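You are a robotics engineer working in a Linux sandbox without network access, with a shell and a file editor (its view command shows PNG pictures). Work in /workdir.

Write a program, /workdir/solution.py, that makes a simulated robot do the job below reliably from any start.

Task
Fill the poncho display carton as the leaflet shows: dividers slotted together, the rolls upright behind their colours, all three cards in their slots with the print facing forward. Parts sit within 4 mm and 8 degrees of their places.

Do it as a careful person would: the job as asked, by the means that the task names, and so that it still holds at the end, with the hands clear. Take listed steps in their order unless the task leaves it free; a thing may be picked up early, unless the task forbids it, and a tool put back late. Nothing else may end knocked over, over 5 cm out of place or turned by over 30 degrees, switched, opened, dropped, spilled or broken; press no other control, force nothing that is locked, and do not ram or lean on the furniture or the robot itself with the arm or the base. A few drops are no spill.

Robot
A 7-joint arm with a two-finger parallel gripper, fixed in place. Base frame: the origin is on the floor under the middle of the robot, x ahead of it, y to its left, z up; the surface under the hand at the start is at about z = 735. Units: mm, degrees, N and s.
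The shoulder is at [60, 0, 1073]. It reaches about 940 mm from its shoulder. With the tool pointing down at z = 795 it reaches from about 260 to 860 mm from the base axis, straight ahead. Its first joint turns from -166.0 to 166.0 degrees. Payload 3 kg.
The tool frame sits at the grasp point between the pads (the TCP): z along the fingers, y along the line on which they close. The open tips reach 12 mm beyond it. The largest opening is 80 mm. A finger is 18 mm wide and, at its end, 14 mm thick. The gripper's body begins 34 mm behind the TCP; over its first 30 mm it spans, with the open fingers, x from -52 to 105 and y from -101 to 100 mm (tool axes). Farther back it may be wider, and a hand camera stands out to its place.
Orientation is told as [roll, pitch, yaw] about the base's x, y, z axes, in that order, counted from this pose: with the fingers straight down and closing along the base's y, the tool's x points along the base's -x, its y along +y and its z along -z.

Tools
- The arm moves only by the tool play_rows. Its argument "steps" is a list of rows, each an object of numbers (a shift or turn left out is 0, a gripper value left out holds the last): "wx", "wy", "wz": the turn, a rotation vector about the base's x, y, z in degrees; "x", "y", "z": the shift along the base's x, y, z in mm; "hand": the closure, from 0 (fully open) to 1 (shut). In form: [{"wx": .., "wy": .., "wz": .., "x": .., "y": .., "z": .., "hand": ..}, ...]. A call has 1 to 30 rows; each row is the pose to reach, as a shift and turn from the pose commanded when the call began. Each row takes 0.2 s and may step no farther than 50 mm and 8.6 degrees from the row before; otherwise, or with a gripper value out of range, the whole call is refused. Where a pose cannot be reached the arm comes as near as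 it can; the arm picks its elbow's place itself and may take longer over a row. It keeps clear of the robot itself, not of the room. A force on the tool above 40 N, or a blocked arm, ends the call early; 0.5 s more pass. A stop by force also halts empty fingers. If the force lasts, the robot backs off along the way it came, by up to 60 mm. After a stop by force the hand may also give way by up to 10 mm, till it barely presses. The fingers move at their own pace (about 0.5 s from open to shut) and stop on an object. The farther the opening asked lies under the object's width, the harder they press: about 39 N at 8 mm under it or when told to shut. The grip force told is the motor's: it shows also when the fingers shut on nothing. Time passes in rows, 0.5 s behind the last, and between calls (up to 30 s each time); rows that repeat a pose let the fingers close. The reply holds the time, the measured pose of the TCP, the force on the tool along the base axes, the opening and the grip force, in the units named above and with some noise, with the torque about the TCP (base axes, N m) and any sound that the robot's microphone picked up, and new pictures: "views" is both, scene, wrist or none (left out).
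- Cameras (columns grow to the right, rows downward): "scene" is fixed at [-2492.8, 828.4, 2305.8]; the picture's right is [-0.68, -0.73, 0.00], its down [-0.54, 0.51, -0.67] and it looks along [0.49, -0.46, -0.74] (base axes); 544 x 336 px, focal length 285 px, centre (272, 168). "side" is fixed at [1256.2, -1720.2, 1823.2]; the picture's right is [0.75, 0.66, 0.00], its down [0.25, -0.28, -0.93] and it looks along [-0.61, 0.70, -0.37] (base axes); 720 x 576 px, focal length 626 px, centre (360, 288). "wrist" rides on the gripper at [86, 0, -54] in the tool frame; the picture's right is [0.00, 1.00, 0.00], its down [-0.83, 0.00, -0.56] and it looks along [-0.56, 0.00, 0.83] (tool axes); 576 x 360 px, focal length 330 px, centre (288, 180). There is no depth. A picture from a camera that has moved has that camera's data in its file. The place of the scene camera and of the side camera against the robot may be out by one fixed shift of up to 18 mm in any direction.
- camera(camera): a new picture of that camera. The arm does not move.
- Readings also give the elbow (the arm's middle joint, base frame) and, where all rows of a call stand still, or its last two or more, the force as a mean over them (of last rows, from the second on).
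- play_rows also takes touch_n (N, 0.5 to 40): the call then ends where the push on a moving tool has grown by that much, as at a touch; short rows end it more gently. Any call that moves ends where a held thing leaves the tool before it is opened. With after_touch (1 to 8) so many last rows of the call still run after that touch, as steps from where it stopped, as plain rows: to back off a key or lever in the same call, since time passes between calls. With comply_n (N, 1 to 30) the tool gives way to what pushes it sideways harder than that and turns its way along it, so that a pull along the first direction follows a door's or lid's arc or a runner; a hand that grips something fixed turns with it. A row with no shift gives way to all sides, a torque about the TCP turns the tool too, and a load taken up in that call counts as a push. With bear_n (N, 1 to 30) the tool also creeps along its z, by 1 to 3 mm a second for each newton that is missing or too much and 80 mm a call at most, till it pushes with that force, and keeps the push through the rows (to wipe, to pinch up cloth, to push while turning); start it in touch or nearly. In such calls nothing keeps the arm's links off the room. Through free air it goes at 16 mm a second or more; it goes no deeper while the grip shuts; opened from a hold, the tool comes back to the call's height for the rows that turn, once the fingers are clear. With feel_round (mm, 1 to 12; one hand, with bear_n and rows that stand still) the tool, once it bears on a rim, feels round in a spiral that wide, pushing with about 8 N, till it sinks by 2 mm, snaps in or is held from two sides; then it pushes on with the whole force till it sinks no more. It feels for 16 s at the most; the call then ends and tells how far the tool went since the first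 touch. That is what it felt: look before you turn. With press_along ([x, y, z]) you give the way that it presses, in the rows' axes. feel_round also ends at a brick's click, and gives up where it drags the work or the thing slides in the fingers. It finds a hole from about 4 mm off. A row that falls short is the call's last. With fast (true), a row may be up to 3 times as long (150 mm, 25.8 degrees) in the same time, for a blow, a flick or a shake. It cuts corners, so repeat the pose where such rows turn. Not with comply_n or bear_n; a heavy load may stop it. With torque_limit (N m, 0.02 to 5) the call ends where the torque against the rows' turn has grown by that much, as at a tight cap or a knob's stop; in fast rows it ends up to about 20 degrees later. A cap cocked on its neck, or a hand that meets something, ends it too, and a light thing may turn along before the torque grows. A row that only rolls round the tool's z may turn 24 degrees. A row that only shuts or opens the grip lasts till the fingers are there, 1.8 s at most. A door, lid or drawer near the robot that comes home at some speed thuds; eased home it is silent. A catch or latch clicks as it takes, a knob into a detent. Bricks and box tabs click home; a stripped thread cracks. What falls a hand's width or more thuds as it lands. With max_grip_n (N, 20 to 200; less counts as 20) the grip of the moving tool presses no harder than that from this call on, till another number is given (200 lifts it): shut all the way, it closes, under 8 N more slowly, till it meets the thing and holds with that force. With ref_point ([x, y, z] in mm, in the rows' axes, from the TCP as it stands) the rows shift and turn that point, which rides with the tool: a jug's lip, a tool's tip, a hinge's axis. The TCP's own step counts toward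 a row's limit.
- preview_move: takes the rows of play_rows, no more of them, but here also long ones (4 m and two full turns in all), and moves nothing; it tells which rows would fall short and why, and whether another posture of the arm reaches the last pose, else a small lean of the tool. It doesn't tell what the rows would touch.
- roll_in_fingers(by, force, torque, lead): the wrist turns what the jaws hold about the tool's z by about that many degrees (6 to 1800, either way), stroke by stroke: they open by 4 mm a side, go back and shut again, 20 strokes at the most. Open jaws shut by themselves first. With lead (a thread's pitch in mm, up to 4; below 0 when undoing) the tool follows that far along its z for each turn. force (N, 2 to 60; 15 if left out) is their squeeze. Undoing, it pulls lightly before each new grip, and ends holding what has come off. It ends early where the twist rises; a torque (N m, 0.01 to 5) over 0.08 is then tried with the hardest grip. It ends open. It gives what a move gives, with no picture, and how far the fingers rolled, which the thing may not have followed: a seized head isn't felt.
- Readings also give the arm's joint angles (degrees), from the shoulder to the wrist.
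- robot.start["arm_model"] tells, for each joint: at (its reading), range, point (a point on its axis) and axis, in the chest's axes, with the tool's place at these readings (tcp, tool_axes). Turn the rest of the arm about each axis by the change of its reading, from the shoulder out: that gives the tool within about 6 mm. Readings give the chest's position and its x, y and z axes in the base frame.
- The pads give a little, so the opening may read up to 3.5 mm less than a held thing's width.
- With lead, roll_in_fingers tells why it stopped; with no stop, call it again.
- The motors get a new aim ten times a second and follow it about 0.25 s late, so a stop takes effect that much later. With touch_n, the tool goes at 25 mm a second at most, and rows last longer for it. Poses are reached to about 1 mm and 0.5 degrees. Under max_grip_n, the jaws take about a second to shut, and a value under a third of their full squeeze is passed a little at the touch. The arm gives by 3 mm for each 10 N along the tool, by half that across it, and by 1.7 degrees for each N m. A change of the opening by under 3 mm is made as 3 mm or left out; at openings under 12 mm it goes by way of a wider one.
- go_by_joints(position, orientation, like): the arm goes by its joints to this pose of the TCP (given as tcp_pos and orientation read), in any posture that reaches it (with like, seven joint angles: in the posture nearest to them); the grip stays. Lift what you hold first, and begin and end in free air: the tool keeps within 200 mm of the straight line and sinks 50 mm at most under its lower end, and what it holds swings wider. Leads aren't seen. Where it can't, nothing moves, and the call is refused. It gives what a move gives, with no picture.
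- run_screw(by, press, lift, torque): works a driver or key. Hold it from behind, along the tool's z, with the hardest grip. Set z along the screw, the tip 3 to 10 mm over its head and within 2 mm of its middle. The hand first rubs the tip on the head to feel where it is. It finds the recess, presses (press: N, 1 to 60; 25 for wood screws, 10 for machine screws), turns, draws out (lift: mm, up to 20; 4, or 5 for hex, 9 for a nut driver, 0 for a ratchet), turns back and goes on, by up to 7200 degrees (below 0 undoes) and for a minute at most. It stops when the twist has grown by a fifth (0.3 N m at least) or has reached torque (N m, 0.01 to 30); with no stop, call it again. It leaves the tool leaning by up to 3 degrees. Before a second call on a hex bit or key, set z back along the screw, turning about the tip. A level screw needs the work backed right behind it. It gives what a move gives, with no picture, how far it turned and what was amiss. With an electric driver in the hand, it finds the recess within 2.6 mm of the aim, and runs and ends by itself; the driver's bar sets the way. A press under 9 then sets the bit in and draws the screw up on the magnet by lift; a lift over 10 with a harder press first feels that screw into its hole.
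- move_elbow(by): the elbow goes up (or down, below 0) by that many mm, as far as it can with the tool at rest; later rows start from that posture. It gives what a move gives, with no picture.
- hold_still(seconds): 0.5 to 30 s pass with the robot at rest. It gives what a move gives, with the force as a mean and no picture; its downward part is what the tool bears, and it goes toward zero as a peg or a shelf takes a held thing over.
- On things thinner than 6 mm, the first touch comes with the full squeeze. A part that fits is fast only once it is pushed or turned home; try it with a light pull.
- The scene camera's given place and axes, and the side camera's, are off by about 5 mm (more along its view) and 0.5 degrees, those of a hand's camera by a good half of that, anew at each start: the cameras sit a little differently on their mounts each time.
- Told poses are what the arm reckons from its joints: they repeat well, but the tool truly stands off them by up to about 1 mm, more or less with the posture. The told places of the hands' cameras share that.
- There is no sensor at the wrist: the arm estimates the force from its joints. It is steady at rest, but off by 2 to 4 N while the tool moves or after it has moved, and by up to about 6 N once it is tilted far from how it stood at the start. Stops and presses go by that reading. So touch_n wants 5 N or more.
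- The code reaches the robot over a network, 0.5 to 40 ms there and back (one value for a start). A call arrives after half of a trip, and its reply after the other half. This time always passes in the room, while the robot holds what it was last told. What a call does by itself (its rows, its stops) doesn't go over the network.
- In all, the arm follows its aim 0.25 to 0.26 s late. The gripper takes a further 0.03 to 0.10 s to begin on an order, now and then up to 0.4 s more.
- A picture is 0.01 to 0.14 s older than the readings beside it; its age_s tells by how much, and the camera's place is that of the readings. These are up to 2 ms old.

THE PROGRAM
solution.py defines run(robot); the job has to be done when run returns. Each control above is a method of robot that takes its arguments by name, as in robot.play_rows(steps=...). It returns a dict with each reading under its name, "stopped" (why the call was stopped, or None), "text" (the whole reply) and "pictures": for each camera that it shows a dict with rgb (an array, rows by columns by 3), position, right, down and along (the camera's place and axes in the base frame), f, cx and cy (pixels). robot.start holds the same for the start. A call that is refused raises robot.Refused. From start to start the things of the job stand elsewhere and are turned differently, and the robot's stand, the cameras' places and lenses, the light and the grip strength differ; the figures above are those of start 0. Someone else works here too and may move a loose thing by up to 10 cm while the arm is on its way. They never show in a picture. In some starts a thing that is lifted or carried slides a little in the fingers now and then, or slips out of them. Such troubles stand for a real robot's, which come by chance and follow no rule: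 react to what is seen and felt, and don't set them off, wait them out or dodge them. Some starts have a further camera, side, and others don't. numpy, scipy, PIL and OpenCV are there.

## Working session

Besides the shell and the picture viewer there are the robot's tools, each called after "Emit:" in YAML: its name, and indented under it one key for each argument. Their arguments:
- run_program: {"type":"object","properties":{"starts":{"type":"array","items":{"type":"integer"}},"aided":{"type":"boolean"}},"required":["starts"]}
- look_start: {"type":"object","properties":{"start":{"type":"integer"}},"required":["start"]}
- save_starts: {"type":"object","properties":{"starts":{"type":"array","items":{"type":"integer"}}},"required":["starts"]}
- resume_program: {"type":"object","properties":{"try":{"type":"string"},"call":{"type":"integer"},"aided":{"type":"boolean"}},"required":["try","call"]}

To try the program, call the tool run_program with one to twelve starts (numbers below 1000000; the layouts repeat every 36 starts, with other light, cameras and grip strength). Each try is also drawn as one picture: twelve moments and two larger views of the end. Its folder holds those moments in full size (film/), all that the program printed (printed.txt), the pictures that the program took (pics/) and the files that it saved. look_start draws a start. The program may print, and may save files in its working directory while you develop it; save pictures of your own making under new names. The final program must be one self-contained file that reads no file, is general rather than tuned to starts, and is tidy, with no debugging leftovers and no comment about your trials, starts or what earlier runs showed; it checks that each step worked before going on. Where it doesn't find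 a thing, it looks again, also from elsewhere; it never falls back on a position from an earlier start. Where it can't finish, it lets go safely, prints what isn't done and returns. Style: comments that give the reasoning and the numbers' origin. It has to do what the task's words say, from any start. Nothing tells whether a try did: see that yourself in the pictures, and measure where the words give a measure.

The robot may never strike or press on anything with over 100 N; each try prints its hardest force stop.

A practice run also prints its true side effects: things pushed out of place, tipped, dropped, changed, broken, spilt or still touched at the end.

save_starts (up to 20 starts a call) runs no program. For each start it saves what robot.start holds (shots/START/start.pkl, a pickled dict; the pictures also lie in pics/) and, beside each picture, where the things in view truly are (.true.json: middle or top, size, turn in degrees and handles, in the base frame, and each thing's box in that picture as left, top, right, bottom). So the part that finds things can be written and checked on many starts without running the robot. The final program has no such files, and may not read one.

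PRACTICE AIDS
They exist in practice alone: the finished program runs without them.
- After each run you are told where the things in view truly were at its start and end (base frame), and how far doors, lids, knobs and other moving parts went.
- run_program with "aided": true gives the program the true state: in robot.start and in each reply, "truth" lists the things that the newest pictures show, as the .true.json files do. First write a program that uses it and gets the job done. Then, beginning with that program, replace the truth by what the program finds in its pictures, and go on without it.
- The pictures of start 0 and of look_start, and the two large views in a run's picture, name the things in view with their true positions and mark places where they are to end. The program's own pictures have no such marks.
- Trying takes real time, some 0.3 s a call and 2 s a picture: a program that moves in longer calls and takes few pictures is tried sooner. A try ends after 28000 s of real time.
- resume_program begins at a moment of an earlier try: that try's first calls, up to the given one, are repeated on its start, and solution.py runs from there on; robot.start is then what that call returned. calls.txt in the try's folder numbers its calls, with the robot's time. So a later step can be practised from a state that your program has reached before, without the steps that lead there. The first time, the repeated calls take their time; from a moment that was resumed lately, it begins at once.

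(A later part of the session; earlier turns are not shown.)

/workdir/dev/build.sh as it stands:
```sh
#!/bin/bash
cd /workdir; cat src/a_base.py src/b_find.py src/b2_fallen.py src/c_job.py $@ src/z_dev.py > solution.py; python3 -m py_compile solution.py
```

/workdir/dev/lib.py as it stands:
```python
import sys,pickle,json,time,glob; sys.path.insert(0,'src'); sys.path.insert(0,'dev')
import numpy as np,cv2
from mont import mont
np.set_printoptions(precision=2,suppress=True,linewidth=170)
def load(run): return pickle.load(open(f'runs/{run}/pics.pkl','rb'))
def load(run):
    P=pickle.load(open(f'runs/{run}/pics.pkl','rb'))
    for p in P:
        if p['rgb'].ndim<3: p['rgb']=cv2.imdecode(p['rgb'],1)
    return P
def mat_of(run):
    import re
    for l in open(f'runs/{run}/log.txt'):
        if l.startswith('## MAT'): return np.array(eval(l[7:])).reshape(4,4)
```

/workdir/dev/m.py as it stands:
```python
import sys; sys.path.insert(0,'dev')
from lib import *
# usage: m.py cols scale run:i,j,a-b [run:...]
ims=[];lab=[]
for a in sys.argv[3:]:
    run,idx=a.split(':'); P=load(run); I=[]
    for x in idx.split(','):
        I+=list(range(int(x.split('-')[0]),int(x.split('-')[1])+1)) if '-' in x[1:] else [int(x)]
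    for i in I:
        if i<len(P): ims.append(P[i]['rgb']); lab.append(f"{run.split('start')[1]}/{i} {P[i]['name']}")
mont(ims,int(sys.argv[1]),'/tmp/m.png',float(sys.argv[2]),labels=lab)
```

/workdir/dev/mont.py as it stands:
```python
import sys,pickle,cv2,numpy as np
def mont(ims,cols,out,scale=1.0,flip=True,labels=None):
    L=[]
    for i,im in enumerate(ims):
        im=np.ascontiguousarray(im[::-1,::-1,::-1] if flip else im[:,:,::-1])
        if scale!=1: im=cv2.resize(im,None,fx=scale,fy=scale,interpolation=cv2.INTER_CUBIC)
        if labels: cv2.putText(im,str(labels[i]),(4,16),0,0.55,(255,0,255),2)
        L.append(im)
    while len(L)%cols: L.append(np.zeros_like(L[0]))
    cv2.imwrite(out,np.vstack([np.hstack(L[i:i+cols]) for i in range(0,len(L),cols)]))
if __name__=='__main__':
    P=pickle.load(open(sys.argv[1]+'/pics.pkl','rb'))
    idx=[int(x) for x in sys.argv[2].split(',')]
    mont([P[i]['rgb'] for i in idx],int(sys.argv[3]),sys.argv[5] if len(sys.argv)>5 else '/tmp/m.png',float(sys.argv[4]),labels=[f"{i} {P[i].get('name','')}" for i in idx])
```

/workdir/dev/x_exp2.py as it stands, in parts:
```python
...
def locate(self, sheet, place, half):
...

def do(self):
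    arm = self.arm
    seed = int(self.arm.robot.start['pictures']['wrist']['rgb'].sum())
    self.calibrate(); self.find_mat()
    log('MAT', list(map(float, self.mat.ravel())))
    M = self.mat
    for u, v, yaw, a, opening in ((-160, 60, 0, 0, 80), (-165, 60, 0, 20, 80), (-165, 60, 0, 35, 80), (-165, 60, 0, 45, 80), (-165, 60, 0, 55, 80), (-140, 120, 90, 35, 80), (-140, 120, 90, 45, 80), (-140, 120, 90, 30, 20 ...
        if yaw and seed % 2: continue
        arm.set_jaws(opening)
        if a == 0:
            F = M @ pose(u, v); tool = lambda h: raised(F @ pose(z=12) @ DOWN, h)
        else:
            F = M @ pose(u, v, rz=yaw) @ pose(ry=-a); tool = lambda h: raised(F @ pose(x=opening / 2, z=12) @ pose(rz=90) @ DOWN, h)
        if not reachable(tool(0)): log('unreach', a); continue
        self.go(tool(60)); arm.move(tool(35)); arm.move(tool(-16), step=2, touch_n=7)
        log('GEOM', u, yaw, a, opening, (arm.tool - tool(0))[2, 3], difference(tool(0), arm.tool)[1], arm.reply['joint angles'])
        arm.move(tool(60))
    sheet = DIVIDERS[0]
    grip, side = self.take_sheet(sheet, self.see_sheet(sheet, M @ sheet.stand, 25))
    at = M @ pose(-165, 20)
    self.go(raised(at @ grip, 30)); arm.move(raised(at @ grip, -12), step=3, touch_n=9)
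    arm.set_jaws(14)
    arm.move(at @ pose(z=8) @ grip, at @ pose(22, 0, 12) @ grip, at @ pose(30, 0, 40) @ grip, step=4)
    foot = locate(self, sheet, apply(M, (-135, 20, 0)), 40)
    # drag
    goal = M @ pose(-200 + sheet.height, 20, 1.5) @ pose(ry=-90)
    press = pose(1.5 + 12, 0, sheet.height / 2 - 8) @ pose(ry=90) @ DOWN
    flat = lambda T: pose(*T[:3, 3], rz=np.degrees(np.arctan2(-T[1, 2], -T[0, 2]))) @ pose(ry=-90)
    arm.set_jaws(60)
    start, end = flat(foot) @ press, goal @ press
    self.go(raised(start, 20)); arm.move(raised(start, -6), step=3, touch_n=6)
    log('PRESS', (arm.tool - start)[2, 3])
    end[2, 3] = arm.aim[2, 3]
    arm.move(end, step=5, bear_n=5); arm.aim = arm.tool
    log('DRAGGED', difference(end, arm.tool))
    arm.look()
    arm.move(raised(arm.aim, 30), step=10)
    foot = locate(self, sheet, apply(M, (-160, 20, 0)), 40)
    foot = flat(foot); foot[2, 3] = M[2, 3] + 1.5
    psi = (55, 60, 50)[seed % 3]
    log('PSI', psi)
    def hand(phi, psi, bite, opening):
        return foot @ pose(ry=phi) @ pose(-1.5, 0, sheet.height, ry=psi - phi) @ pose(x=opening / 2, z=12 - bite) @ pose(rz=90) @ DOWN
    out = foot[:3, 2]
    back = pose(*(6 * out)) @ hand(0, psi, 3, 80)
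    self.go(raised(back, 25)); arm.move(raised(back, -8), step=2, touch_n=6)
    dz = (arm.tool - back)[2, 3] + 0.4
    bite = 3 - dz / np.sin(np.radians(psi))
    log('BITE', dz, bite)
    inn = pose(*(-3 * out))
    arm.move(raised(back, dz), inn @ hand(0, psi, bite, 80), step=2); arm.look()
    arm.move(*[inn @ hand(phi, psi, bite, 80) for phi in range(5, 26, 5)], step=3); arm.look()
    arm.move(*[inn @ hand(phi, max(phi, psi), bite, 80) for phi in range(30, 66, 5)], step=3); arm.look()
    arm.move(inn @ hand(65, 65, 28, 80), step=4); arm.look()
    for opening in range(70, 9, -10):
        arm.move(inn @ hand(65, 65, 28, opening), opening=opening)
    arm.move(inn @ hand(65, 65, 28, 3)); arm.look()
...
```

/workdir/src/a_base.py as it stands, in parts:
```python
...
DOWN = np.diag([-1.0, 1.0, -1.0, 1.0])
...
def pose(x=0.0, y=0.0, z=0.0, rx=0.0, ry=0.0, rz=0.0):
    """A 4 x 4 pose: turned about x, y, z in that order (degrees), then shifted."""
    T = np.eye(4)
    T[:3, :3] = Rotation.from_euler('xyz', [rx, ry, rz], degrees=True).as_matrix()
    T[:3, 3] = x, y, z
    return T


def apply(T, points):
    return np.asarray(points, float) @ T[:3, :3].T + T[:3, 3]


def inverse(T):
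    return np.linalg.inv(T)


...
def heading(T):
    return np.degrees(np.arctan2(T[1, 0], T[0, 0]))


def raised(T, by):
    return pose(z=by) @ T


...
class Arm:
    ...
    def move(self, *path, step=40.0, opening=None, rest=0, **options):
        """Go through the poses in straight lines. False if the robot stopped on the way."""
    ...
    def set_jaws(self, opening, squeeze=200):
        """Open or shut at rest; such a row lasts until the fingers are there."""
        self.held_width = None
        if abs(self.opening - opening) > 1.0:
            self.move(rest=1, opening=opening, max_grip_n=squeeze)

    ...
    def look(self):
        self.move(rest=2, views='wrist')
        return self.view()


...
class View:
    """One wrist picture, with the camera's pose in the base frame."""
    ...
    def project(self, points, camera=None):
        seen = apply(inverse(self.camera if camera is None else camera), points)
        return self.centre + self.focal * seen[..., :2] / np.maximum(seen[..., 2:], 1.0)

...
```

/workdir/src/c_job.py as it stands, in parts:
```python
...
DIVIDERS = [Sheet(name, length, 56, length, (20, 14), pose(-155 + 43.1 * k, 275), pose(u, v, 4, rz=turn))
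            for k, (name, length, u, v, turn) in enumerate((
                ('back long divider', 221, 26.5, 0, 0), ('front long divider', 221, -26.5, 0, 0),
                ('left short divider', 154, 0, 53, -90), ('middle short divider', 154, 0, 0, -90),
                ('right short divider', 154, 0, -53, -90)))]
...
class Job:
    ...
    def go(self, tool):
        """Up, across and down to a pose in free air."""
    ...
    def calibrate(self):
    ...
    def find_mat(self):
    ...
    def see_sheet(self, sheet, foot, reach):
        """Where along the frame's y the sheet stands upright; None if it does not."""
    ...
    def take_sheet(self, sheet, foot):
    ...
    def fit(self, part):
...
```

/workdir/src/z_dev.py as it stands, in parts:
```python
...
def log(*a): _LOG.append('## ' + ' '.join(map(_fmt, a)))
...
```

```bash
cd /workdir; for s in 100 101 104 107; do echo == $s; grep -E "^## (GEOM|unreach|LOC|PRESS|DRAGGED|PSI|BITE|GRASP|levelled|STAND|sheet|REF)" runs/016_start$s/log.txt | cut -c4-170; done; grep -E "^(9[0-9]|1[0-4][0-9]) " runs/016_start107/log.txt | grep -v "views_round" | cut -c1-170 | tail -28
```

```text
== 100
GEOM -160 0 0 80 -1.27 [-0.   -0.14  0.05] [40.1, 20.9, 11.7, 154.4, -40.0, 6.6, 45.8]
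GEOM -165 0 20 80 35.47 [-0.   -0.   -0.05] [64.3, 16.8, -13.2, 142.7, -128.2, -1.6, 45.9]
GEOM -165 0 35 80 9.95 [ 0.28 -0.14 -0.05] [51.5, 15.2, 6.9, 149.5, -154.3, 21.2, 75.7]
GEOM -165 0 45 80 8.76 [-0.07  0.07 -0.15] [102.3, 16.9, -34.9, 154.5, -161.4, 30.7, 97.7]
GEOM -165 0 55 80 9.98 [-0.21  0.21 -0.15] [103.5, 16.1, -32.7, 160.4, -156.9, 45.6, 96.9]
GEOM -140 90 35 80 6.95 [-0.14 -0.14 -0.05] [163.0, -58.0, -125.0, 147.2, -69.0, 12.2, -129.4]
GEOM -140 90 45 80 8.56 [-0.28 -0.14  0.05] [163.0, -53.6, -120.6, 154.0, -8.4, 3.3, -183.6]
GEOM -140 90 30 20 5.83 [ 0.07 -0.07 -0.05] [163.7, -56.4, -127.3, 146.1, -73.4, 14.2, -126.4]
GEOM -200 0 30 80 -5.57 [-0.07  0.21 -0.05] [61.5, 16.8, -1.4, 150.5, -155.9, 17.7, 80.5]
sheet back_long_divider [-0.17 -0.12  0.  ] 0.55
LOC [-134.54   21.3     1.79] [-1.07  0.59 89.94] 0.33
PRESS 1.32
DRAGGED (array([-0.08,  0.69, -3.5 ]), array([ 0.07, -0.07,  0.05]))
LOC [-134.17   20.89    0.88] [ 2.03  0.17 90.15] 0.37
PSI 50
BITE 148.92 -191.40
GRASP False
levelled -12.34
STAND -2.40
sheet back_long_divider [  1.27 -12.45   0.  ] 0.18
sheet back_long_divider [  6.85 -17.32   0.  ] 0.06
== 101
GEOM -160 0 0 80 -0.60 [0.14 0.   0.29] [62.8, 23.9, 1.7, 145.9, -3.9, 10.1, 22.9]
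GEOM -165 0 20 80 35.64 [ 0.28 -0.14 -0.01] [94.9, 22.8, -34.4, 150.6, -34.0, -10.9, -35.8]
GEOM -165 0 35 80 26.43 [-0.28  0.14  0.09] [-68.9, -33.6, 140.4, 156.8, -1.3, -32.9, -52.1]
GEOM -165 0 45 80 117.83 [-0.21  0.21 -0.01] [-37.8, -26.5, 112.1, 165.2, 4.3, -32.7, -54.6]
GEOM -165 0 55 80 10.75 [-0.   -0.   -0.11] [163.4, -61.0, -115.4, 156.3, -160.6, 71.1, 31.9]
GEOM -140 90 35 80 7.53 [-0.14 -0.14 -0.01] [9.0, 43.3, 54.0, 142.7, 14.6, 3.3, -187.0]
GEOM -140 90 45 80 9.13 [-0.28 -0.14  0.09] [-12.1, 67.6, 57.0, 139.2, -53.6, 11.1, -143.7]
GEOM -140 90 30 20 6.51 [ 0.   -0.14  0.09] [14.6, 39.9, 47.9, 142.6, 18.1, 3.4, -189.6]
GEOM -200 0 30 80 -4.39 [0.14 0.   0.09] [52.0, 22.2, 9.9, 141.7, -138.6, 17.0, 62.0]
sheet back_long_divider [-0.53  0.03  0.  ] 0.44
LOC [-135.13   19.03    1.37] [-2.15 -0.14 90.08] 0.35
PRESS 1.58
DRAGGED (array([ 0.47,  0.27, -3.  ]), array([0.07, 0.07, 0.09]))
LOC [-133.96   19.41    0.81] [ 2.86  0.04 90.16] 0.35
PSI 50
BITE 103.99 -132.75
GRASP False
levelled -12.17
STAND -3.60
sheet back_long_divider [ 3.94 12.4   0.  ] 0.11
sheet back_long_divider [ -6.47 -18.32   0.  ] 0.05
== 104
GEOM -160 0 0 80 -1.01 [0. 0. 0.] [-6.5, 20.9, 4.4, 153.3, -15.4, 6.1, 12.7]
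GEOM -165 0 20 80 35.23 [ 0.  -0.4  0.2] [14.5, 17.8, -16.8, 159.9, -17.5, -18.3, -73.4]
GEOM -165 0 35 80 11.72 [ 0.  -0.1  0. ] [96.4, -49.2, -116.3, 151.5, -144.5, 35.5, 11.9]
GEOM -165 0 45 80 9.32 [-0.   0.1  0. ] [97.8, -45.2, -117.2, 154.8, -163.1, 40.0, 30.8]
REFUSED
GEOM -165 0 55 80 81.54 [-0.1  0.6  0. ] [71.8, -67.3, -105.7, 164.8, -163.4, 48.0, 4.4]
GEOM -200 0 30 80 -4.70 [ 0.  -0.1  0.1] [99.9, -44.5, -120.6, 153.1, -143.1, 32.4, 14.6]
sheet back_long_divider [-0.76  0.69  0.  ] 0.45
LOC [-134.39   20.61    1.3 ] [  1.61  -0.68 269.79] 0.37
PRESS 2.20
DRAGGED (array([ 1.35,  0.24, -3.7 ]), array([ 0. , -0.4,  0.1]))
LOC [-151.44   -7.17    1.87] [  0.53  -0.07 270.27] 0.52
PSI 55
BITE 3.27 -1.00
GRASP False
levelled 4.22
STAND 20.40
== 107
GEOM -160 0 0 80 -0.46 [0.07 0.07 0.09] [76.4, 27.4, 0.0, 138.0, 0.2, 14.6, 31.1]
GEOM -165 0 20 80 35.98 [ 0.14  0.14 -0.11] [89.2, 23.3, -19.8, 139.1, -56.3, 1.4, -6.6]
GEOM -165 0 35 80 10.87 [ 0.07 -0.07  0.09] [25.6, 34.1, 46.7, 137.4, -120.2, 37.8, 39.2]
GEOM -165 0 45 80 192.07 [-0.21  0.21 -0.01] [-2.2, -31.7, 81.1, 157.1, -18.3, -8.5, -28.2]
REFUSED
GEOM -165 0 55 80 192.09 [ 0.07  0.07 -0.01] [47.9, -8.4, 30.0, 148.4, -111.4, 25.3, 47.2]
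GEOM -200 0 30 80 -4.55 [-0.28  0.   -0.11] [41.1, 29.1, 32.1, 138.3, -115.9, 28.4, 43.2]
sheet back_long_divider [-0.68  0.55  0.  ] 0.41
LOC [-134.35   19.75    1.74] [-2.3   0.48 89.93] 0.38
PRESS 1.38
DRAGGED (array([-0.79, -0.09, -2.8 ]), array([ 0.14, -0.14, -0.21]))
LOC [-132.99   19.45    0.89] [ -1.57  -0.08 270.21] 0.36
PSI 50
BITE 11.03 -11.40
GRASP False
REFUSED
94 t=175.0 look  p=[-163.44   20.15   14.74] F=[0.4, 1.3, -1.2] w=59.8 g=0.0 q3=1.2 PIC 19
95 t=176.3   p=[-163.72   20.01   45.34] F=[-0.3, 1.3, -2.3] w=59.8 g=0.0 q3=1.8
108 t=210.0 go/swing  p=[-141.59   19.09  248.54] F=[-0.5, 1.5, 0.1] w=79.8 g=0.1 q3=48.6
109 t=211.9 go  p=[-141.59   19.51   57.64] F=[-0.3, 0.8, 0.2] w=79.8 g=0.0 q3=58.6
110 t=214.3  {'touch_n': 6} p=[-142.22   19.58   43.24] F=[-0.2, 1.5, 2.2] w=79.7 g=0.0 q3=56.5 STOP: stopped in row 9: touch
111 t=215.2   p=[-142.22   19.58   43.24] F=[-0.3, 1.2, 2.2] w=79.8 g=0.1 q3=56.5
112 t=216.1 look  p=[-142.22   19.58   43.24] F=[-0.3, 1.2, 2.1] w=79.8 g=0.1 q3=56.5 PIC 25
113 t=218.7   p=[-137.41   19.16   67.54] F=[-1.1, 1.2, -0.8] w=79.8 g=0.1 q3=59.5
114 t=219.6 look  p=[-137.41   19.16   67.44] F=[-1.0, 1.2, -0.8] w=79.8 g=0.2 q3=59.5 PIC 26
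115 t=223.9   p=[-100.5    19.72   89.54] F=[-1.4, 0.6, -0.8] w=79.8 g=0.1 q3=58.4
116 t=224.8 look  p=[-100.43   19.79   89.54] F=[-1.3, 0.6, -0.6] w=79.8 g=0.0 q3=58.4 PIC 27
117 t=227.4   p=[-83.6   19.79  53.94] F=[-0.9, 1.3, -0.7] w=79.8 g=0.1 q3=53.0
118 t=228.3 look  p=[-83.74  19.64  54.14] F=[-1.0, 1.2, -0.6] w=79.8 g=0.2 q3=53.1 PIC 28
119 t=229.5   p=[-87.85  19.5   51.54] F=[0.4, 2.3, 0.1] w=69.9 g=0.1 q3=53.0
120 t=230.8   p=[-92.72  19.43  49.74] F=[0.5, 1.2, -0.6] w=59.8 g=0.0 q3=52.9
121 t=231.5   p=[-96.83  19.72  47.64] F=[-0.3, 1.2, -0.3] w=49.9 g=0.1 q3=52.9
122 t=232.7   p=[-101.49   19.58   45.34] F=[0.7, 1.1, 0.3] w=40.0 g=0.3 q3=52.8
123 t=234.0   p=[-106.58   19.86   43.44] F=[0.4, 2.0, -0.8] w=30.1 g=0.1 q3=52.8
124 t=234.7   p=[-110.33   19.79   42.34] F=[1.4, 1.3, 4.0] w=19.7 g=4.1 q3=52.8
125 t=235.4   p=[-113.58   19.51   41.04] F=[0.9, 5.1, 4.3] w=12.0 g=9.6 q3=52.9
126 t=236.1   p=[-116.84   19.65   40.94] F=[1.7, 3.8, 7.0] w=12.5 g=10.6 q3=52.9
127 t=237.1 look  p=[-116.84   19.65   40.94] F=[1.9, 3.8, 6.7] w=12.5 g=9.6 q3=52.9 PIC 29
128 t=238.0 grasp/set_jaws {'max_grip_n': 40} p=[-117.12   19.65   41.14] F=[1.5, 4.5, 7.7] w=12.0 g=23.5 q3=53.0
129 t=238.9 look  p=[-117.19   19.58   41.14] F=[1.4, 4.3, 7.7] w=12.0 g=24.0 q3=53.0 PIC 30
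130 t=239.9   p=[-118.53   19.65   67.94] F=[-1.5, 1.6, -1.8] w=12.0 g=23.8 q3=55.9
131 t=241.4 level_on_mat/go  p=[-118.96   19.93  248.14] F=[-0.5, 0.9, -2.0] w=12.0 g=24.2 q3=107.6
132 t=243.2 level_on_mat/go/swing  p=[-147.98 -150.33  248.54] F=[-0.1, 1.5, -2.0] w=12.0 g=24.1 q3=108.9
133 t=244.8 level_on_mat/go  p=[-144.44 -147.65  128.44] F=[-1.6, 1.2, 2.3] w=12.0 g=24.0 q3=84.2 STOP: stopped in row 5: the force on the tool passed its limit at 40 N (
```

```bash
cd /workdir; python3 - <<'E'
s=open('dev/x_exp2.py').read()
s=s[:s.index('def do(self):')]
s+='''def do(self):
    arm = self.arm
    seed = int(self.arm.robot.start['pictures']['wrist']['rgb'].sum())
    self.calibrate(); self.find_mat()
    log('MAT', list(map(float, self.mat.ravel())))
    M = self.mat
    rails = heading(M) > 20
    if rails:
        for part in DIVIDERS[:2]:
            self.fit(part); self.done.append(part.name)
    sheet = DIVIDERS[2]
    grip, side = self.take_sheet(sheet, self.see_sheet(sheet, M @ sheet.stand, 25))
    at = M @ (pose(-116, 290, 12) if rails else pose(-170, 20))
    self.go(raised(at @ grip, 30)); arm.move(raised(at @ grip, -12), step=3, touch_n=9)
    arm.set_jaws(14)
    arm.move(at @ pose(z=8) @ grip, at @ pose(22, 0, 12) @ grip, at @ pose(30, 0, 40) @ grip, step=4)
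    place = apply(at, (28, 0, 0))
    for edge, alpha, extra in ((('end', 10, 4), ('end', 15, 4), ('end', 20, 3), ('end', 25, 3)) if rails else (('long', 0, 6), ('long', 5, 6), ('end', 0, 10), ('long', 0, 14))):
        foot = locate(self, sheet, place, 30)
        mid = foot @ pose(z=sheet.height / 2)
        place = mid[:3, 3]
        level = M[2, 3] + 12 * rails
        yaw = np.degrees(np.arctan2(-foot[1, 2], -foot[0, 2]))
        span = sheet.height if edge == 'long' else sheet.length
        off = 0.0
        if rails:
            u = apply(inverse(M), place)[0]
            off = min((-133.5 + 43.1 * k - u for k in range(4)), key=abs)
        F = pose(place[0], place[1], level + 1.5, rz=yaw + (0 if edge == 'long' else 90)) @ pose(span / 2, -off) @ pose(ry=-90)
        psi = 90 - alpha
        def hand(phi, psi, bite, opening):
            return F @ pose(ry=phi) @ pose(-1.5, 0, span, ry=psi - phi) @ pose(x=opening / 2, z=12 - bite) @ pose(rz=-90 if rails else 90) @ DOWN
        out = F[:3, 2]
        bite = 5 if rails else 0
        back = pose(*(5 * out)) @ hand(0, psi, bite, 80)
        self.go(raised(back, 25))
        dz = 0
        if not rails:
            arm.move(raised(back, 12)); arm.move(raised(back, -4), step=2, touch_n=6)
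            dz = (arm.tool - back)[2, 3] + 0.8
        log('TRY', edge, alpha, extra, off, dz)
        arm.move(raised(back, dz), raised(pose(*(-1.5 * out)) @ hand(0, psi, bite, 80), dz), step=3)
        top = np.degrees(np.arcsin(25 / span))
        arc = [raised(pose(*(-(1.5 + extra * min(1, 2 * f)) * out)) @ hand(top * f, psi, bite, 80), dz) for f in np.linspace(0.1, 1, 10)]
        arm.move(*arc, step=4); arm.look()
        arm.move(*arc[::-1], pose(*(10 * out)) @ arc[0], step=6)
        arm.move(raised(arm.aim, 40))
Job.do = do
'''
open('dev/x_exp3.py','w').write(s)
E
dev/build.sh dev/x_exp3.py
```

```text
(no output)
```

Emit:
run_program:
  starts: [100,104,106]
  aided: false

```text
start 100: the program ran to its end; ended at 334 s after 165 calls; force stops 0; side effects: none; picture: runs/017_start100/film.png
truly, at the start (base frame, mm): long divider middle [95.0, 484.0, 774.0], turned -45.0 degrees; long divider middle [126.0, 515.0, 774.0], turned -45.0 degrees; short divider middle [156.0, 545.0, 774.0], turned -45.0 degrees; short divider middle [187.0, 576.0, 774.0], turned -45.0 degrees; short divider middle [217.0, 606.0, 774.0], turned -45.0 degrees; yellow poncho roll middle [549.0, 48.0, 796.0], turned -36.0 degrees; yellow poncho roll middle [607.0, 222.0, 796.0], turned -51.0 degrees; yellow poncho roll middle [433.0, 164.0, 796.0], turned -70.0 degrees; red poncho roll middle [607.0, 106.0, 796.0], turned -35.0 degrees; red poncho roll middle [665.0, 280.0, 796.0], turned -50.0 degrees; red poncho roll middle [491.0, 222.0, 796.0], turned -69.0 degrees; blue poncho roll middle [665.0, 164.0, 796.0], turned -34.0 degrees; blue poncho roll middle [491.0, 106.0, 796.0], turned -53.0 degrees; blue poncho roll middle [549.0, 280.0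, 796.0], turned -68.0 degrees; green poncho roll middle [743.0, 214.0, 796.0], turned 67.0 degrees; green poncho roll middle [549.0, 164.0, 796.0], turned -52.0 degrees
truly, at the end (base frame, mm): long divider middle [420.0, 418.0, 778.0], turned -45.0 degrees; long divider middle [382.0, 381.0, 778.0], turned -45.0 degrees; short divider middle [122.0, 559.0, 759.0], turned -45.0 degrees; short divider middle [187.0, 576.0, 774.0], turned -45.0 degrees; short divider middle [217.0, 606.0, 774.0], turned -45.0 degrees; yellow poncho roll middle [549.0, 48.0, 796.0], turned -36.0 degrees; yellow poncho roll middle [607.0, 222.0, 796.0], turned -51.0 degrees; yellow poncho roll middle [433.0, 164.0, 796.0], turned -70.0 degrees; red poncho roll middle [607.0, 106.0, 796.0], turned -35.0 degrees; red poncho roll middle [665.0, 280.0, 796.0], turned -50.0 degrees; red poncho roll middle [491.0, 222.0, 796.0], turned -69.0 degrees; blue poncho roll middle [665.0, 164.0, 796.0], turned -34.0 degrees; blue poncho roll middle [491.0, 106.0, 796.0], turned -53.0 degrees; blue poncho roll middle [549.0, 280.0, 796.0], turned -68.0 degrees; green poncho roll middle [743.0, 214.0, 796.0], turned 66.0 degrees; green poncho roll middle [549.0, 164.0, 796.0], turned -52.0 degrees

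start 104: the program ran to its end; ended at 111 s after 54 calls; force stops 1, the hardest at 40 N; side effects: poncho carton is still touched; picture: runs/017_start104/film.png
truly, at the start (base frame, mm): long divider middle [460.0, 225.0, 774.0], turned -90.0 degrees; long divider middle [503.0, 225.0, 774.0], turned -90.0 degrees; short divider middle [546.0, 225.0, 774.0], turned -90.0 degrees; short divider middle [589.0, 225.0, 774.0], turned -90.0 degrees; short divider middle [632.0, 225.0, 774.0], turned -90.0 degrees; yellow poncho roll middle [472.0, -404.0, 796.0], turned -81.0 degrees; yellow poncho roll middle [636.0, -322.0, 796.0], turned -96.0 degrees; yellow poncho roll middle [472.0, -240.0, 796.0], turned -115.0 degrees; red poncho roll middle [554.0, -404.0, 796.0], turned -80.0 degrees; red poncho roll middle [718.0, -322.0, 796.0], turned -95.0 degrees; red poncho roll middle [554.0, -240.0, 796.0], turned -114.0 degrees; blue poncho roll middle [636.0, -404.0, 796.0], turned -79.0 degrees; blue poncho roll middle [472.0, -322.0, 796.0], turned -98.0 degrees; blue poncho roll middle [636.0, -240.0, 796.0], turned -113.0 degrees; green poncho roll middle [718.0, -404.0, 796.0], turned -78.0 degrees; green poncho roll middle [554.0, -322.0, 796.0], turned -97.0 degrees
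truly, at the end (base frame, mm): long divider middle [460.0, 225.0, 774.0], turned -90.0 degrees; long divider middle [503.0, 225.0, 774.0], turned -90.0 degrees; short divider middle [477.0, -31.0, 747.0], turned -90.0 degrees; short divider middle [589.0, 225.0, 774.0], turned -90.0 degrees; short divider middle [632.0, 225.0, 774.0], turned -90.0 degrees; yellow poncho roll middle [472.0, -404.0, 796.0], turned -81.0 degrees; yellow poncho roll middle [636.0, -322.0, 796.0], turned -96.0 degrees; yellow poncho roll middle [472.0, -240.0, 796.0], turned -115.0 degrees; red poncho roll middle [554.0, -404.0, 796.0], turned -80.0 degrees; red poncho roll middle [718.0, -322.0, 796.0], turned -95.0 degrees; red poncho roll middle [554.0, -240.0, 796.0], turned -114.0 degrees; blue poncho roll middle [636.0, -404.0, 796.0], turned -79.0 degrees; blue poncho roll middle [472.0, -322.0, 796.0], turned -98.0 degrees; blue poncho roll middle [636.0, -240.0, 796.0], turned -113.0 degrees; green poncho roll middle [718.0, -404.0, 796.0], turned -78.0 degrees; green poncho roll middle [554.0, -322.0, 796.0], turned -97.0 degrees
on the tool passed its limit at 40 N (the readings are from after the stop); the commanded pose is now the measured one

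start 106: the program ran to its end; ended at 103 s after 50 calls; force stops 1, the hardest at 40 N; side effects: none; picture: runs/017_start106/film.png
truly, at the start (base frame, mm): long divider middle [460.0, 225.0, 774.0], turned -90.0 degrees; long divider middle [503.0, 225.0, 774.0], turned -90.0 degrees; short divider middle [546.0, 225.0, 774.0], turned -90.0 degrees; short divider middle [589.0, 225.0, 774.0], turned -90.0 degrees; short divider middle [632.0, 225.0, 774.0], turned -90.0 degrees; yellow poncho roll middle [472.0, -404.0, 796.0], turned -81.0 degrees; yellow poncho roll middle [636.0, -322.0, 796.0], turned -96.0 degrees; yellow poncho roll middle [472.0, -240.0, 796.0], turned -115.0 degrees; red poncho roll middle [554.0, -404.0, 796.0], turned -80.0 degrees; red poncho roll middle [718.0, -322.0, 796.0], turned -95.0 degrees; red poncho roll middle [559.0, -223.0, 796.0], turned -16.0 degrees; blue poncho roll middle [639.0, -390.0, 796.0], turned -82.0 degrees; blue poncho roll middle [472.0, -322.0, 796.0], turned -98.0 degrees; blue poncho roll middle [636.0, -240.0, 796.0], turned -113.0 degrees; green poncho roll middle [718.0, -404.0, 796.0], turned -78.0 degrees; green poncho roll middle [554.0, -322.0, 796.0], turned -97.0 degrees
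truly, at the end (base frame, mm): long divider middle [460.0, 225.0, 774.0], turned -90.0 degrees; long divider middle [503.0, 225.0, 774.0], turned -90.0 degrees; short divider middle [477.0, -30.0, 747.0], turned -90.0 degrees; short divider middle [589.0, 225.0, 774.0], turned -90.0 degrees; short divider middle [632.0, 225.0, 774.0], turned -90.0 degrees; yellow poncho roll middle [472.0, -404.0, 796.0], turned -81.0 degrees; yellow poncho roll middle [636.0, -322.0, 796.0], turned -96.0 degrees; yellow poncho roll middle [472.0, -240.0, 796.0], turned -115.0 degrees; red poncho roll middle [554.0, -404.0, 796.0], turned -80.0 degrees; red poncho roll middle [718.0, -322.0, 796.0], turned -95.0 degrees; red poncho roll middle [559.0, -223.0, 796.0], turned -16.0 degrees; blue poncho roll middle [639.0, -390.0, 796.0], turned -82.0 degrees; blue poncho roll middle [472.0, -322.0, 796.0], turned -98.0 degrees; blue poncho roll middle [636.0, -240.0, 796.0], turned -113.0 degrees; green poncho roll middle [718.0, -404.0, 796.0], turned -78.0 degrees; green poncho roll middle [554.0, -322.0, 796.0], turned -97.0 degrees
on the tool passed its limit at 40 N (the readings are from after the stop); the commanded pose is now the measured one
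```

```bash
cd /workdir; for s in 100 104; do echo == $s; grep -E "^## (TRY|LOC|REF)|STOP|^[0-9]+ t=[0-9.]+ look " runs/017_start$s/log.txt | cut -c1-150 | tail -14; done; python3 - <<'E'
import sys,os; sys.path.insert(0,'dev')
from lib import *
P=load('017_start100'); I=[i for i,p in enumerate(P) if p['name']=='look']; print(I)
os.system('python3 dev/m.py 2 1 017_start100:'+','.join(map(str,I)))
E
```

```text
== 100
70 t=117.5 fit/fit_sheet/insert_sheet/enter_slot {'touch_n': 9} p=[-26.23  -0.91  40.01] F=[0.0, 0.0, 1.5] w=3.1 g=21.9 q3=-7.2 STOP: stopped in row 1
90 t=148.1  {'touch_n': 9} p=[-116.38  290.46   47.71] F=[-0.4, 0.2, 0.1] w=3.1 g=22.2 q3=3.2 STOP: stopped in row 13 touch
## LOC [-84.01 289.58  12.86] [ 1.37  0.06 90.41] 0.56
## TRY end 10 4 -6.39 0
109 t=196.4 look  p=[-90.06 258.5   50.91] F=[-0.4, 0.1, 0.3] w=79.9 g=0.0 q3=5.6 PIC 27
## LOC [-83.99 293.6   13.09] [ 1.26 -0.27 90.45] 0.56
## TRY end 15 4 -6.41 0
127 t=240.7 look  p=[-90.77 260.9   54.21] F=[-1.3, 0.0, -0.8] w=79.9 g=0.0 q3=8.8 PIC 33
## LOC [-83.98 298.42  12.7 ] [ -1.83   0.5  270.35] 0.57
## TRY end 20 3 -6.42 0
145 t=285.2 look  p=[-90.85 263.24  57.21] F=[-1.2, -0.5, -1.8] w=79.9 g=0.2 q3=5.0 PIC 39
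## LOC [-84.04 302.74  13.14] [ 1.5  -0.31 90.54] 0.56
## TRY end 25 3 -6.36 0
163 t=329.5 look  p=[-90.72 265.92  60.31] F=[-1.3, -0.3, -0.3] w=79.9 g=0.0 q3=-8.3 PIC 45
== 104
38 t=69.2  {'touch_n': 9} p=[-169.63   19.44   35.98] F=[-2.2, -2.6, -0.2] w=3.0 g=33.0 q3=-12.4 STOP: stopped in row 13 touch
## LOC [-138.72   19.04    0.69] [ 2.91 -0.7  90.83] 0.41
54 t=110.9 go  p=[-130.93   18.9    75.08] F=[-1.8, -1.0, 0.2] w=80.0 g=0.2 q3=-5.5 STOP: stopped in row 6: the force on the tool passed its limit at 
[27, 33, 39, 45]
```

View /tmp/m.png

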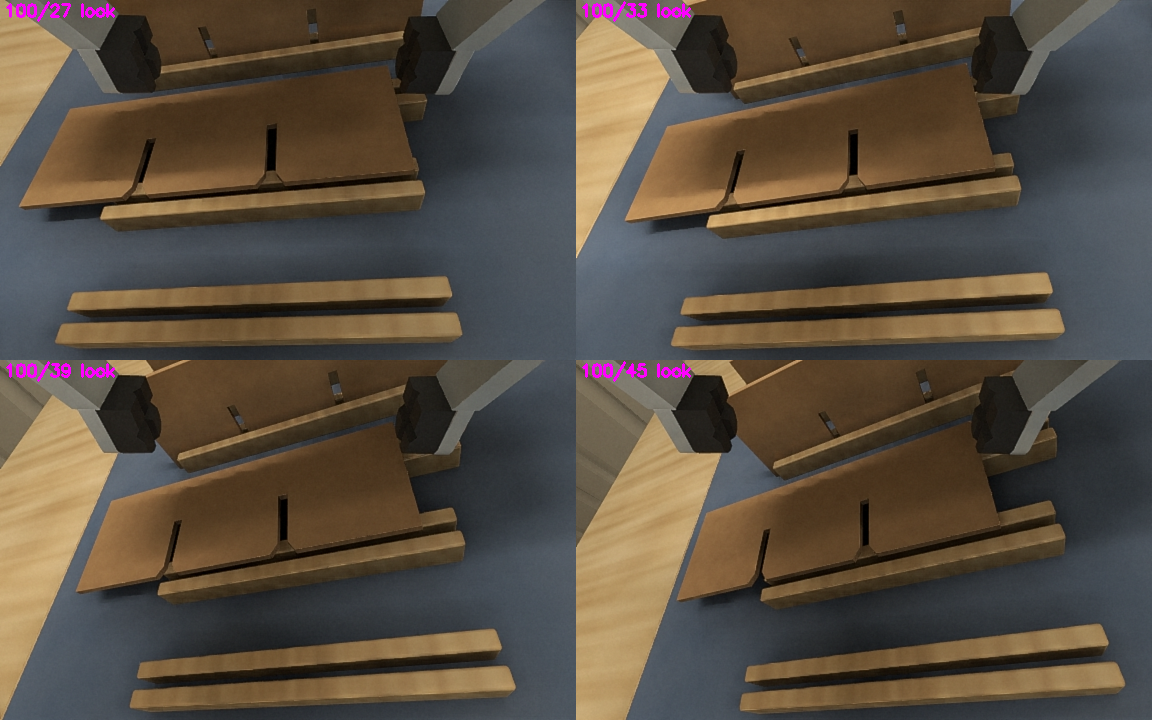

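```bash
cd /workdir; python3 - <<'E'
s=open('dev/x_exp2.py').read()
s=s[:s.index('def do(self):')]
s+='''def do(self):
    arm = self.arm
    self.calibrate(); self.find_mat()
    log('MAT', list(map(float, self.mat.ravel())))
    M = self.mat
    rails = heading(M) > 20
    if rails:
        for part in DIVIDERS[:2]:
            self.fit(part); self.done.append(part.name)
    sheet = DIVIDERS[2]
    grip, side = self.take_sheet(sheet, self.see_sheet(sheet, M @ sheet.stand, 25))
    at = M @ (pose(-116, 265, 12) if rails else pose(-144, 20))
    w = 1 if rails else -1
    self.go(raised(at @ grip, 30)); arm.move(raised(at @ grip, -12), step=3, touch_n=9)
    arm.set_jaws(14)
    arm.move(at @ pose(z=8) @ grip, at @ pose(22 * w, 0, 12) @ grip, at @ pose(30 * w, 0, 40) @ grip, step=4)
    place = apply(at, (28 * w, 0, 0))
    for alpha, extra in (((30, 4), (35, 3), (40, 3), (45, 2)) if rails else ((25, 3), (30, 3), (35, 2))):
        foot = locate(self, sheet, place, 30)
        mid = foot @ pose(z=sheet.height / 2)
        place = mid[:3, 3]
        level = M[2, 3] + 12 * rails
        yaw = np.degrees(np.arctan2(-foot[1, 2], -foot[0, 2]))
        span = sheet.length
        u = apply(inverse(M), place)[0]
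        off = min((-133.5 + 43.1 * k - u for k in range(4)), key=abs) if rails else -197 - u
        F = pose(place[0], place[1], level + 1.5, rz=yaw - 90) @ pose(span / 2, off) @ pose(ry=-90)
        psi = 90 - alpha
        def hand(phi, psi, bite, opening):
            return F @ pose(ry=phi) @ pose(-1.5, 0, span, ry=psi - phi) @ pose(x=opening / 2, z=12 - bite) @ pose(rz=90) @ DOWN
        out = F[:3, 2]
        sa, ca = np.sin(np.radians(alpha)), np.cos(np.radians(alpha))
        bite = (11 + rails - 14 * sa) / ca
        back = pose(*(5 * out)) @ hand(0, psi, bite, 80)
        self.go(raised(back, 25))
        arm.move(raised(back, 10)); arm.move(raised(back, -4), step=2, touch_n=6)
        dz = np.clip((arm.tool - back)[2, 3] + 0.8, 0, 1)
        log('TRY', alpha, extra, off, bite, (arm.tool - back)[2, 3], apply(inverse(M), apply(back, (50, 0, 0))), arm.reply['joint angles'])
        arm.move(raised(back, dz), raised(pose(*(-1.5 * out)) @ hand(0, psi, bite, 80), dz), step=3)
        top = np.degrees(np.arcsin(25 / span))
        arc = [raised(pose(*(-(1.5 + extra * f) * out)) @ hand(top * f, psi + (42 - psi) * f, bite, 80), dz) for f in np.linspace(0.1, 1, 10)]
        arm.move(*arc, step=4); arm.look()
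        arm.move(*arc[::-1], pose(*(10 * out)) @ arc[0], step=6)
        arm.move(raised(arm.aim, 40))
Job.do = do
'''
open('dev/x_exp3.py','w').write(s)
E
dev/build.sh dev/x_exp3.py
```

```text
(no output)
```

Emit:
run_program:
  starts: [100,104]
  aided: true

```text
start 100: the program ran to its end; ended at 328 s after 167 calls; force stops 0; side effects: none; picture: runs/018_start100/film.png
truly, at the start (base frame, mm): long divider middle [95.0, 484.0, 774.0], turned -45.0 degrees; long divider middle [126.0, 515.0, 774.0], turned -45.0 degrees; short divider middle [156.0, 545.0, 774.0], turned -45.0 degrees; short divider middle [187.0, 576.0, 774.0], turned -45.0 degrees; short divider middle [217.0, 606.0, 774.0], turned -45.0 degrees; yellow poncho roll middle [549.0, 48.0, 796.0], turned -36.0 degrees; yellow poncho roll middle [607.0, 222.0, 796.0], turned -51.0 degrees; yellow poncho roll middle [433.0, 164.0, 796.0], turned -70.0 degrees; red poncho roll middle [607.0, 106.0, 796.0], turned -35.0 degrees; red poncho roll middle [665.0, 280.0, 796.0], turned -50.0 degrees; red poncho roll middle [491.0, 222.0, 796.0], turned -69.0 degrees; blue poncho roll middle [665.0, 164.0, 796.0], turned -34.0 degrees; blue poncho roll middle [491.0, 106.0, 796.0], turned -53.0 degrees; blue poncho roll middle [549.0, 280.0, 796.0], turned -68.0 degrees; green poncho roll middle [743.0, 214.0, 796.0], turned 67.0 degrees; green poncho roll middle [549.0, 164.0, 796.0], turned -52.0 degrees
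truly, at the end (base frame, mm): long divider middle [419.0, 418.0, 778.0], turned -45.0 degrees; long divider middle [382.0, 380.0, 778.0], turned -45.0 degrees; short divider middle [171.0, 511.0, 759.0], turned -42.0 degrees; short divider middle [187.0, 576.0, 774.0], turned -45.0 degrees; short divider middle [217.0, 606.0, 774.0], turned -45.0 degrees; yellow poncho roll middle [549.0, 48.0, 796.0], turned -36.0 degrees; yellow poncho roll middle [607.0, 222.0, 796.0], turned -51.0 degrees; yellow poncho roll middle [433.0, 164.0, 796.0], turned -70.0 degrees; red poncho roll middle [607.0, 106.0, 796.0], turned -35.0 degrees; red poncho roll middle [665.0, 280.0, 796.0], turned -50.0 degrees; red poncho roll middle [491.0, 222.0, 796.0], turned -69.0 degrees; blue poncho roll middle [665.0, 164.0, 796.0], turned -34.0 degrees; blue poncho roll middle [491.0, 106.0, 796.0], turned -53.0 degrees; blue poncho roll middle [549.0, 280.0, 796.0], turned -68.0 degrees; green poncho roll middle [743.0, 214.0, 796.0], turned 66.0 degrees; green poncho roll middle [549.0, 164.0, 796.0], turned -52.0 degrees

start 104: the program ran to its end; ended at 221 s after 101 calls; force stops 0; side effects: none; picture: runs/018_start104/film.png
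truly, at the start (base frame, mm): long divider middle [460.0, 225.0, 774.0], turned -90.0 degrees; long divider middle [503.0, 225.0, 774.0], turned -90.0 degrees; short divider middle [546.0, 225.0, 774.0], turned -90.0 degrees; short divider middle [589.0, 225.0, 774.0], turned -90.0 degrees; short divider middle [632.0, 225.0, 774.0], turned -90.0 degrees; yellow poncho roll middle [472.0, -404.0, 796.0], turned -81.0 degrees; yellow poncho roll middle [636.0, -322.0, 796.0], turned -96.0 degrees; yellow poncho roll middle [472.0, -240.0, 796.0], turned -115.0 degrees; red poncho roll middle [554.0, -404.0, 796.0], turned -80.0 degrees; red poncho roll middle [718.0, -322.0, 796.0], turned -95.0 degrees; red poncho roll middle [554.0, -240.0, 796.0], turned -114.0 degrees; blue poncho roll middle [636.0, -404.0, 796.0], turned -79.0 degrees; blue poncho roll middle [472.0, -322.0, 796.0], turned -98.0 degrees; blue poncho roll middle [636.0, -240.0, 796.0], turned -113.0 degrees; green poncho roll middle [718.0, -404.0, 796.0], turned -78.0 degrees; green poncho roll middle [554.0, -322.0, 796.0], turned -97.0 degrees
truly, at the end (base frame, mm): long divider middle [460.0, 225.0, 774.0], turned -90.0 degrees; long divider middle [503.0, 225.0, 774.0], turned -90.0 degrees; short divider middle [443.0, -45.0, 747.0], turned -87.0 degrees; short divider middle [589.0, 225.0, 774.0], turned -90.0 degrees; short divider middle [632.0, 225.0, 774.0], turned -90.0 degrees; yellow poncho roll middle [472.0, -404.0, 796.0], turned -81.0 degrees; yellow poncho roll middle [636.0, -322.0, 796.0], turned -96.0 degrees; yellow poncho roll middle [472.0, -240.0, 796.0], turned -115.0 degrees; red poncho roll middle [554.0, -404.0, 796.0], turned -80.0 degrees; red poncho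 roll middle [718.0, -322.0, 796.0], turned -95.0 degrees; red poncho roll middle [554.0, -240.0, 796.0], turned -114.0 degrees; blue poncho roll middle [636.0, -404.0, 796.0], turned -79.0 degrees; blue poncho roll middle [472.0, -322.0, 796.0], turned -98.0 degrees; blue poncho roll middle [636.0, -240.0, 796.0], turned -113.0 degrees; green poncho roll middle [718.0, -404.0, 796.0], turned -78.0 degrees; green poncho roll middle [554.0, -322.0, 796.0], turned -97.0 degrees
```

```bash
cd /workdir; for s in 100 104; do echo == $s; grep -E "^## (TRY|LOC|REF)" runs/018_start$s/log.txt | cut -c1-170 | tail -14; done; python3 - <<'E'
import sys,os; sys.path.insert(0,'dev')
from lib import *
a=''
for r in ('018_start100','018_start104'):
    P=load(r); I=[i for i,p in enumerate(P) if p['name']=='look']; a+=f' {r}:'+','.join(map(str,I))
os.system('python3 dev/m.py 4 0.75'+a)
E
```

```text
== 100
## LOC [-84.39 265.25  12.29] [ 2.03  0.1  90.42] 0.56
## TRY 30 4 -6.01 5.77 -0.86 [-140.77  315.31   37.39] [107.6, 41.0, -18.7, 105.8, -10.1, 57.0, 52.6]
## LOC [-85.86 259.    13.94] [  1.2    0.26 270.75] 0.55
## TRY 35 3 -4.54 4.85 -0.57 [-141.09  311.63   40.8 ] [106.1, 42.2, -16.4, 102.8, -14.4, 62.9, 55.2]
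## LOC [-83.23 251.26  13.59] [ -1.98   1.17 271.15] 0.54
## TRY 40 3 -7.17 3.92 -0.87 [-141.56  306.62   43.9 ] [111.3, 44.6, -21.6, 100.7, -12.7, 67.2, 53.5]
## LOC [-83.05 244.95  12.3 ] [ -1.78   0.01 271.52] 0.54
## TRY 45 2 -7.35 2.97 -0.74 [-141.97  303.51   46.67] [107.0, 45.6, -15.9, 97.4, -19.2, 73.4, 57.0]
== 104
## LOC [-174.68   20.66    0.26] [  0.62  -0.39 269.96] 0.47
## TRY 25 3 -22.32 5.61 -0.66 [-246.97   69.15   22.7 ] [22.5, 17.2, -15.6, 152.9, -56.9, 24.2, 62.4]
## LOC [-173.11   15.5     0.35] [  0.4   -0.03 271.55] 0.48
## TRY 30 3 -23.89 4.62 -0.76 [-248.36   64.52   26.39] [34.8, 18.0, -24.9, 152.9, -56.4, 26.8, 63.1]
## LOC [-172.54   10.27    0.26] [-0.58  0.29 92.26] 0.49
## TRY 35 2 -24.46 3.63 -0.67 [-249.08   61.33   29.8 ] [30.4, 17.6, -18.6, 151.8, -60.4, 33.6, 67.2]
```

View /tmp/m.png

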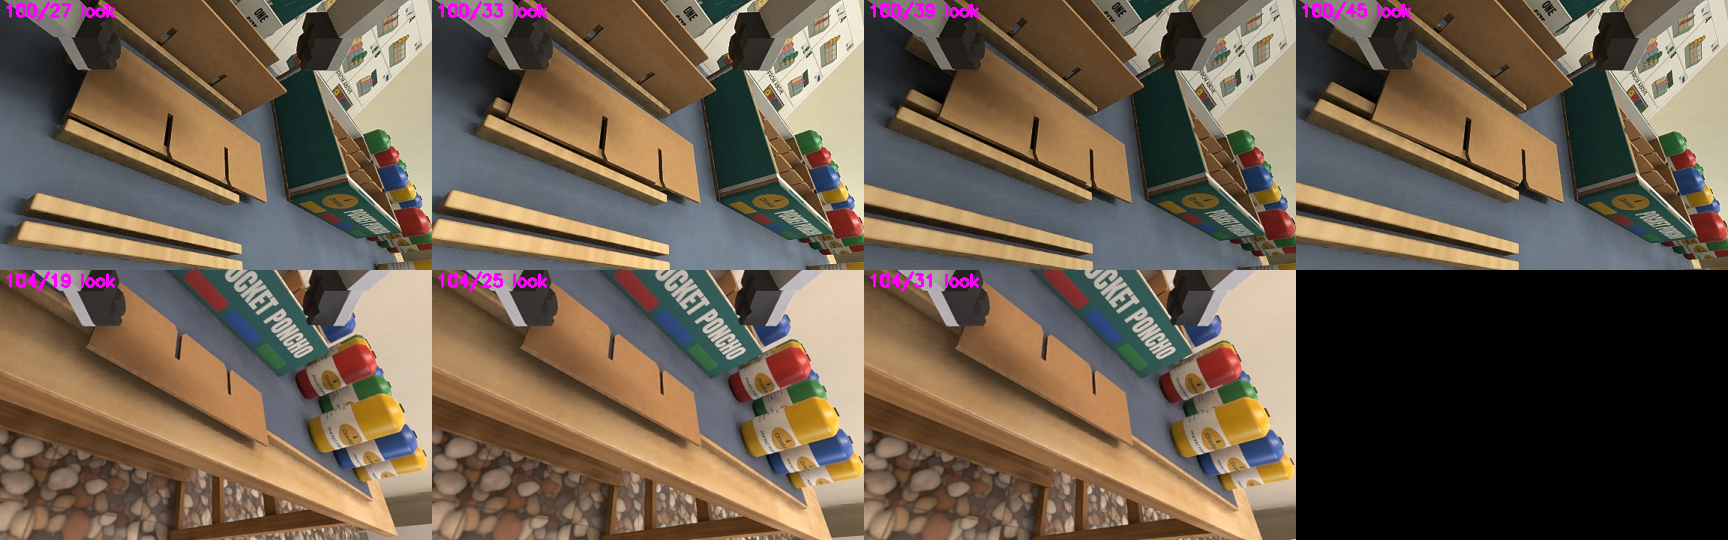

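```bash
cd /workdir; python3 - <<'E'
import sys,os,re; sys.path.insert(0,'dev')
from lib import *
from a_base import *
ims=[]
for r,z in (('018_start100',13.5),('018_start104',1.5)):
    P=load(r); M=mat_of(r); L=[list(map(float,re.findall(r'-?\d+\.?\d*',l))) for l in open(f'runs/{r}/log.txt') if l.startswith('## LOC')]
    for p,l in zip([p for p in P if p['name']=='look'],L):
        v=View(p,p['tool'],p['mount']); im=cv2.resize(p['rgb'],None,fx=1.5,fy=1.5,interpolation=cv2.INTER_CUBIC)
        for up,col in ((0,(255,0,0)),(25,(0,255,255))):
            c=np.array([(-28,-77,0),(28,-77,0),(28,77-up/12,up),(-28,77-up/12,up)])+(l[0],l[1]-4,z+1.5)
            cv2.polylines(im,[((v.project(apply(M,c))+.5)*12-4).astype(np.int32)],True,col,1,cv2.LINE_AA,3)
        ims.append(im[:420,:640])
mont(ims,3,'/tmp/m.png',1)
E
```

```text
(no output)
```

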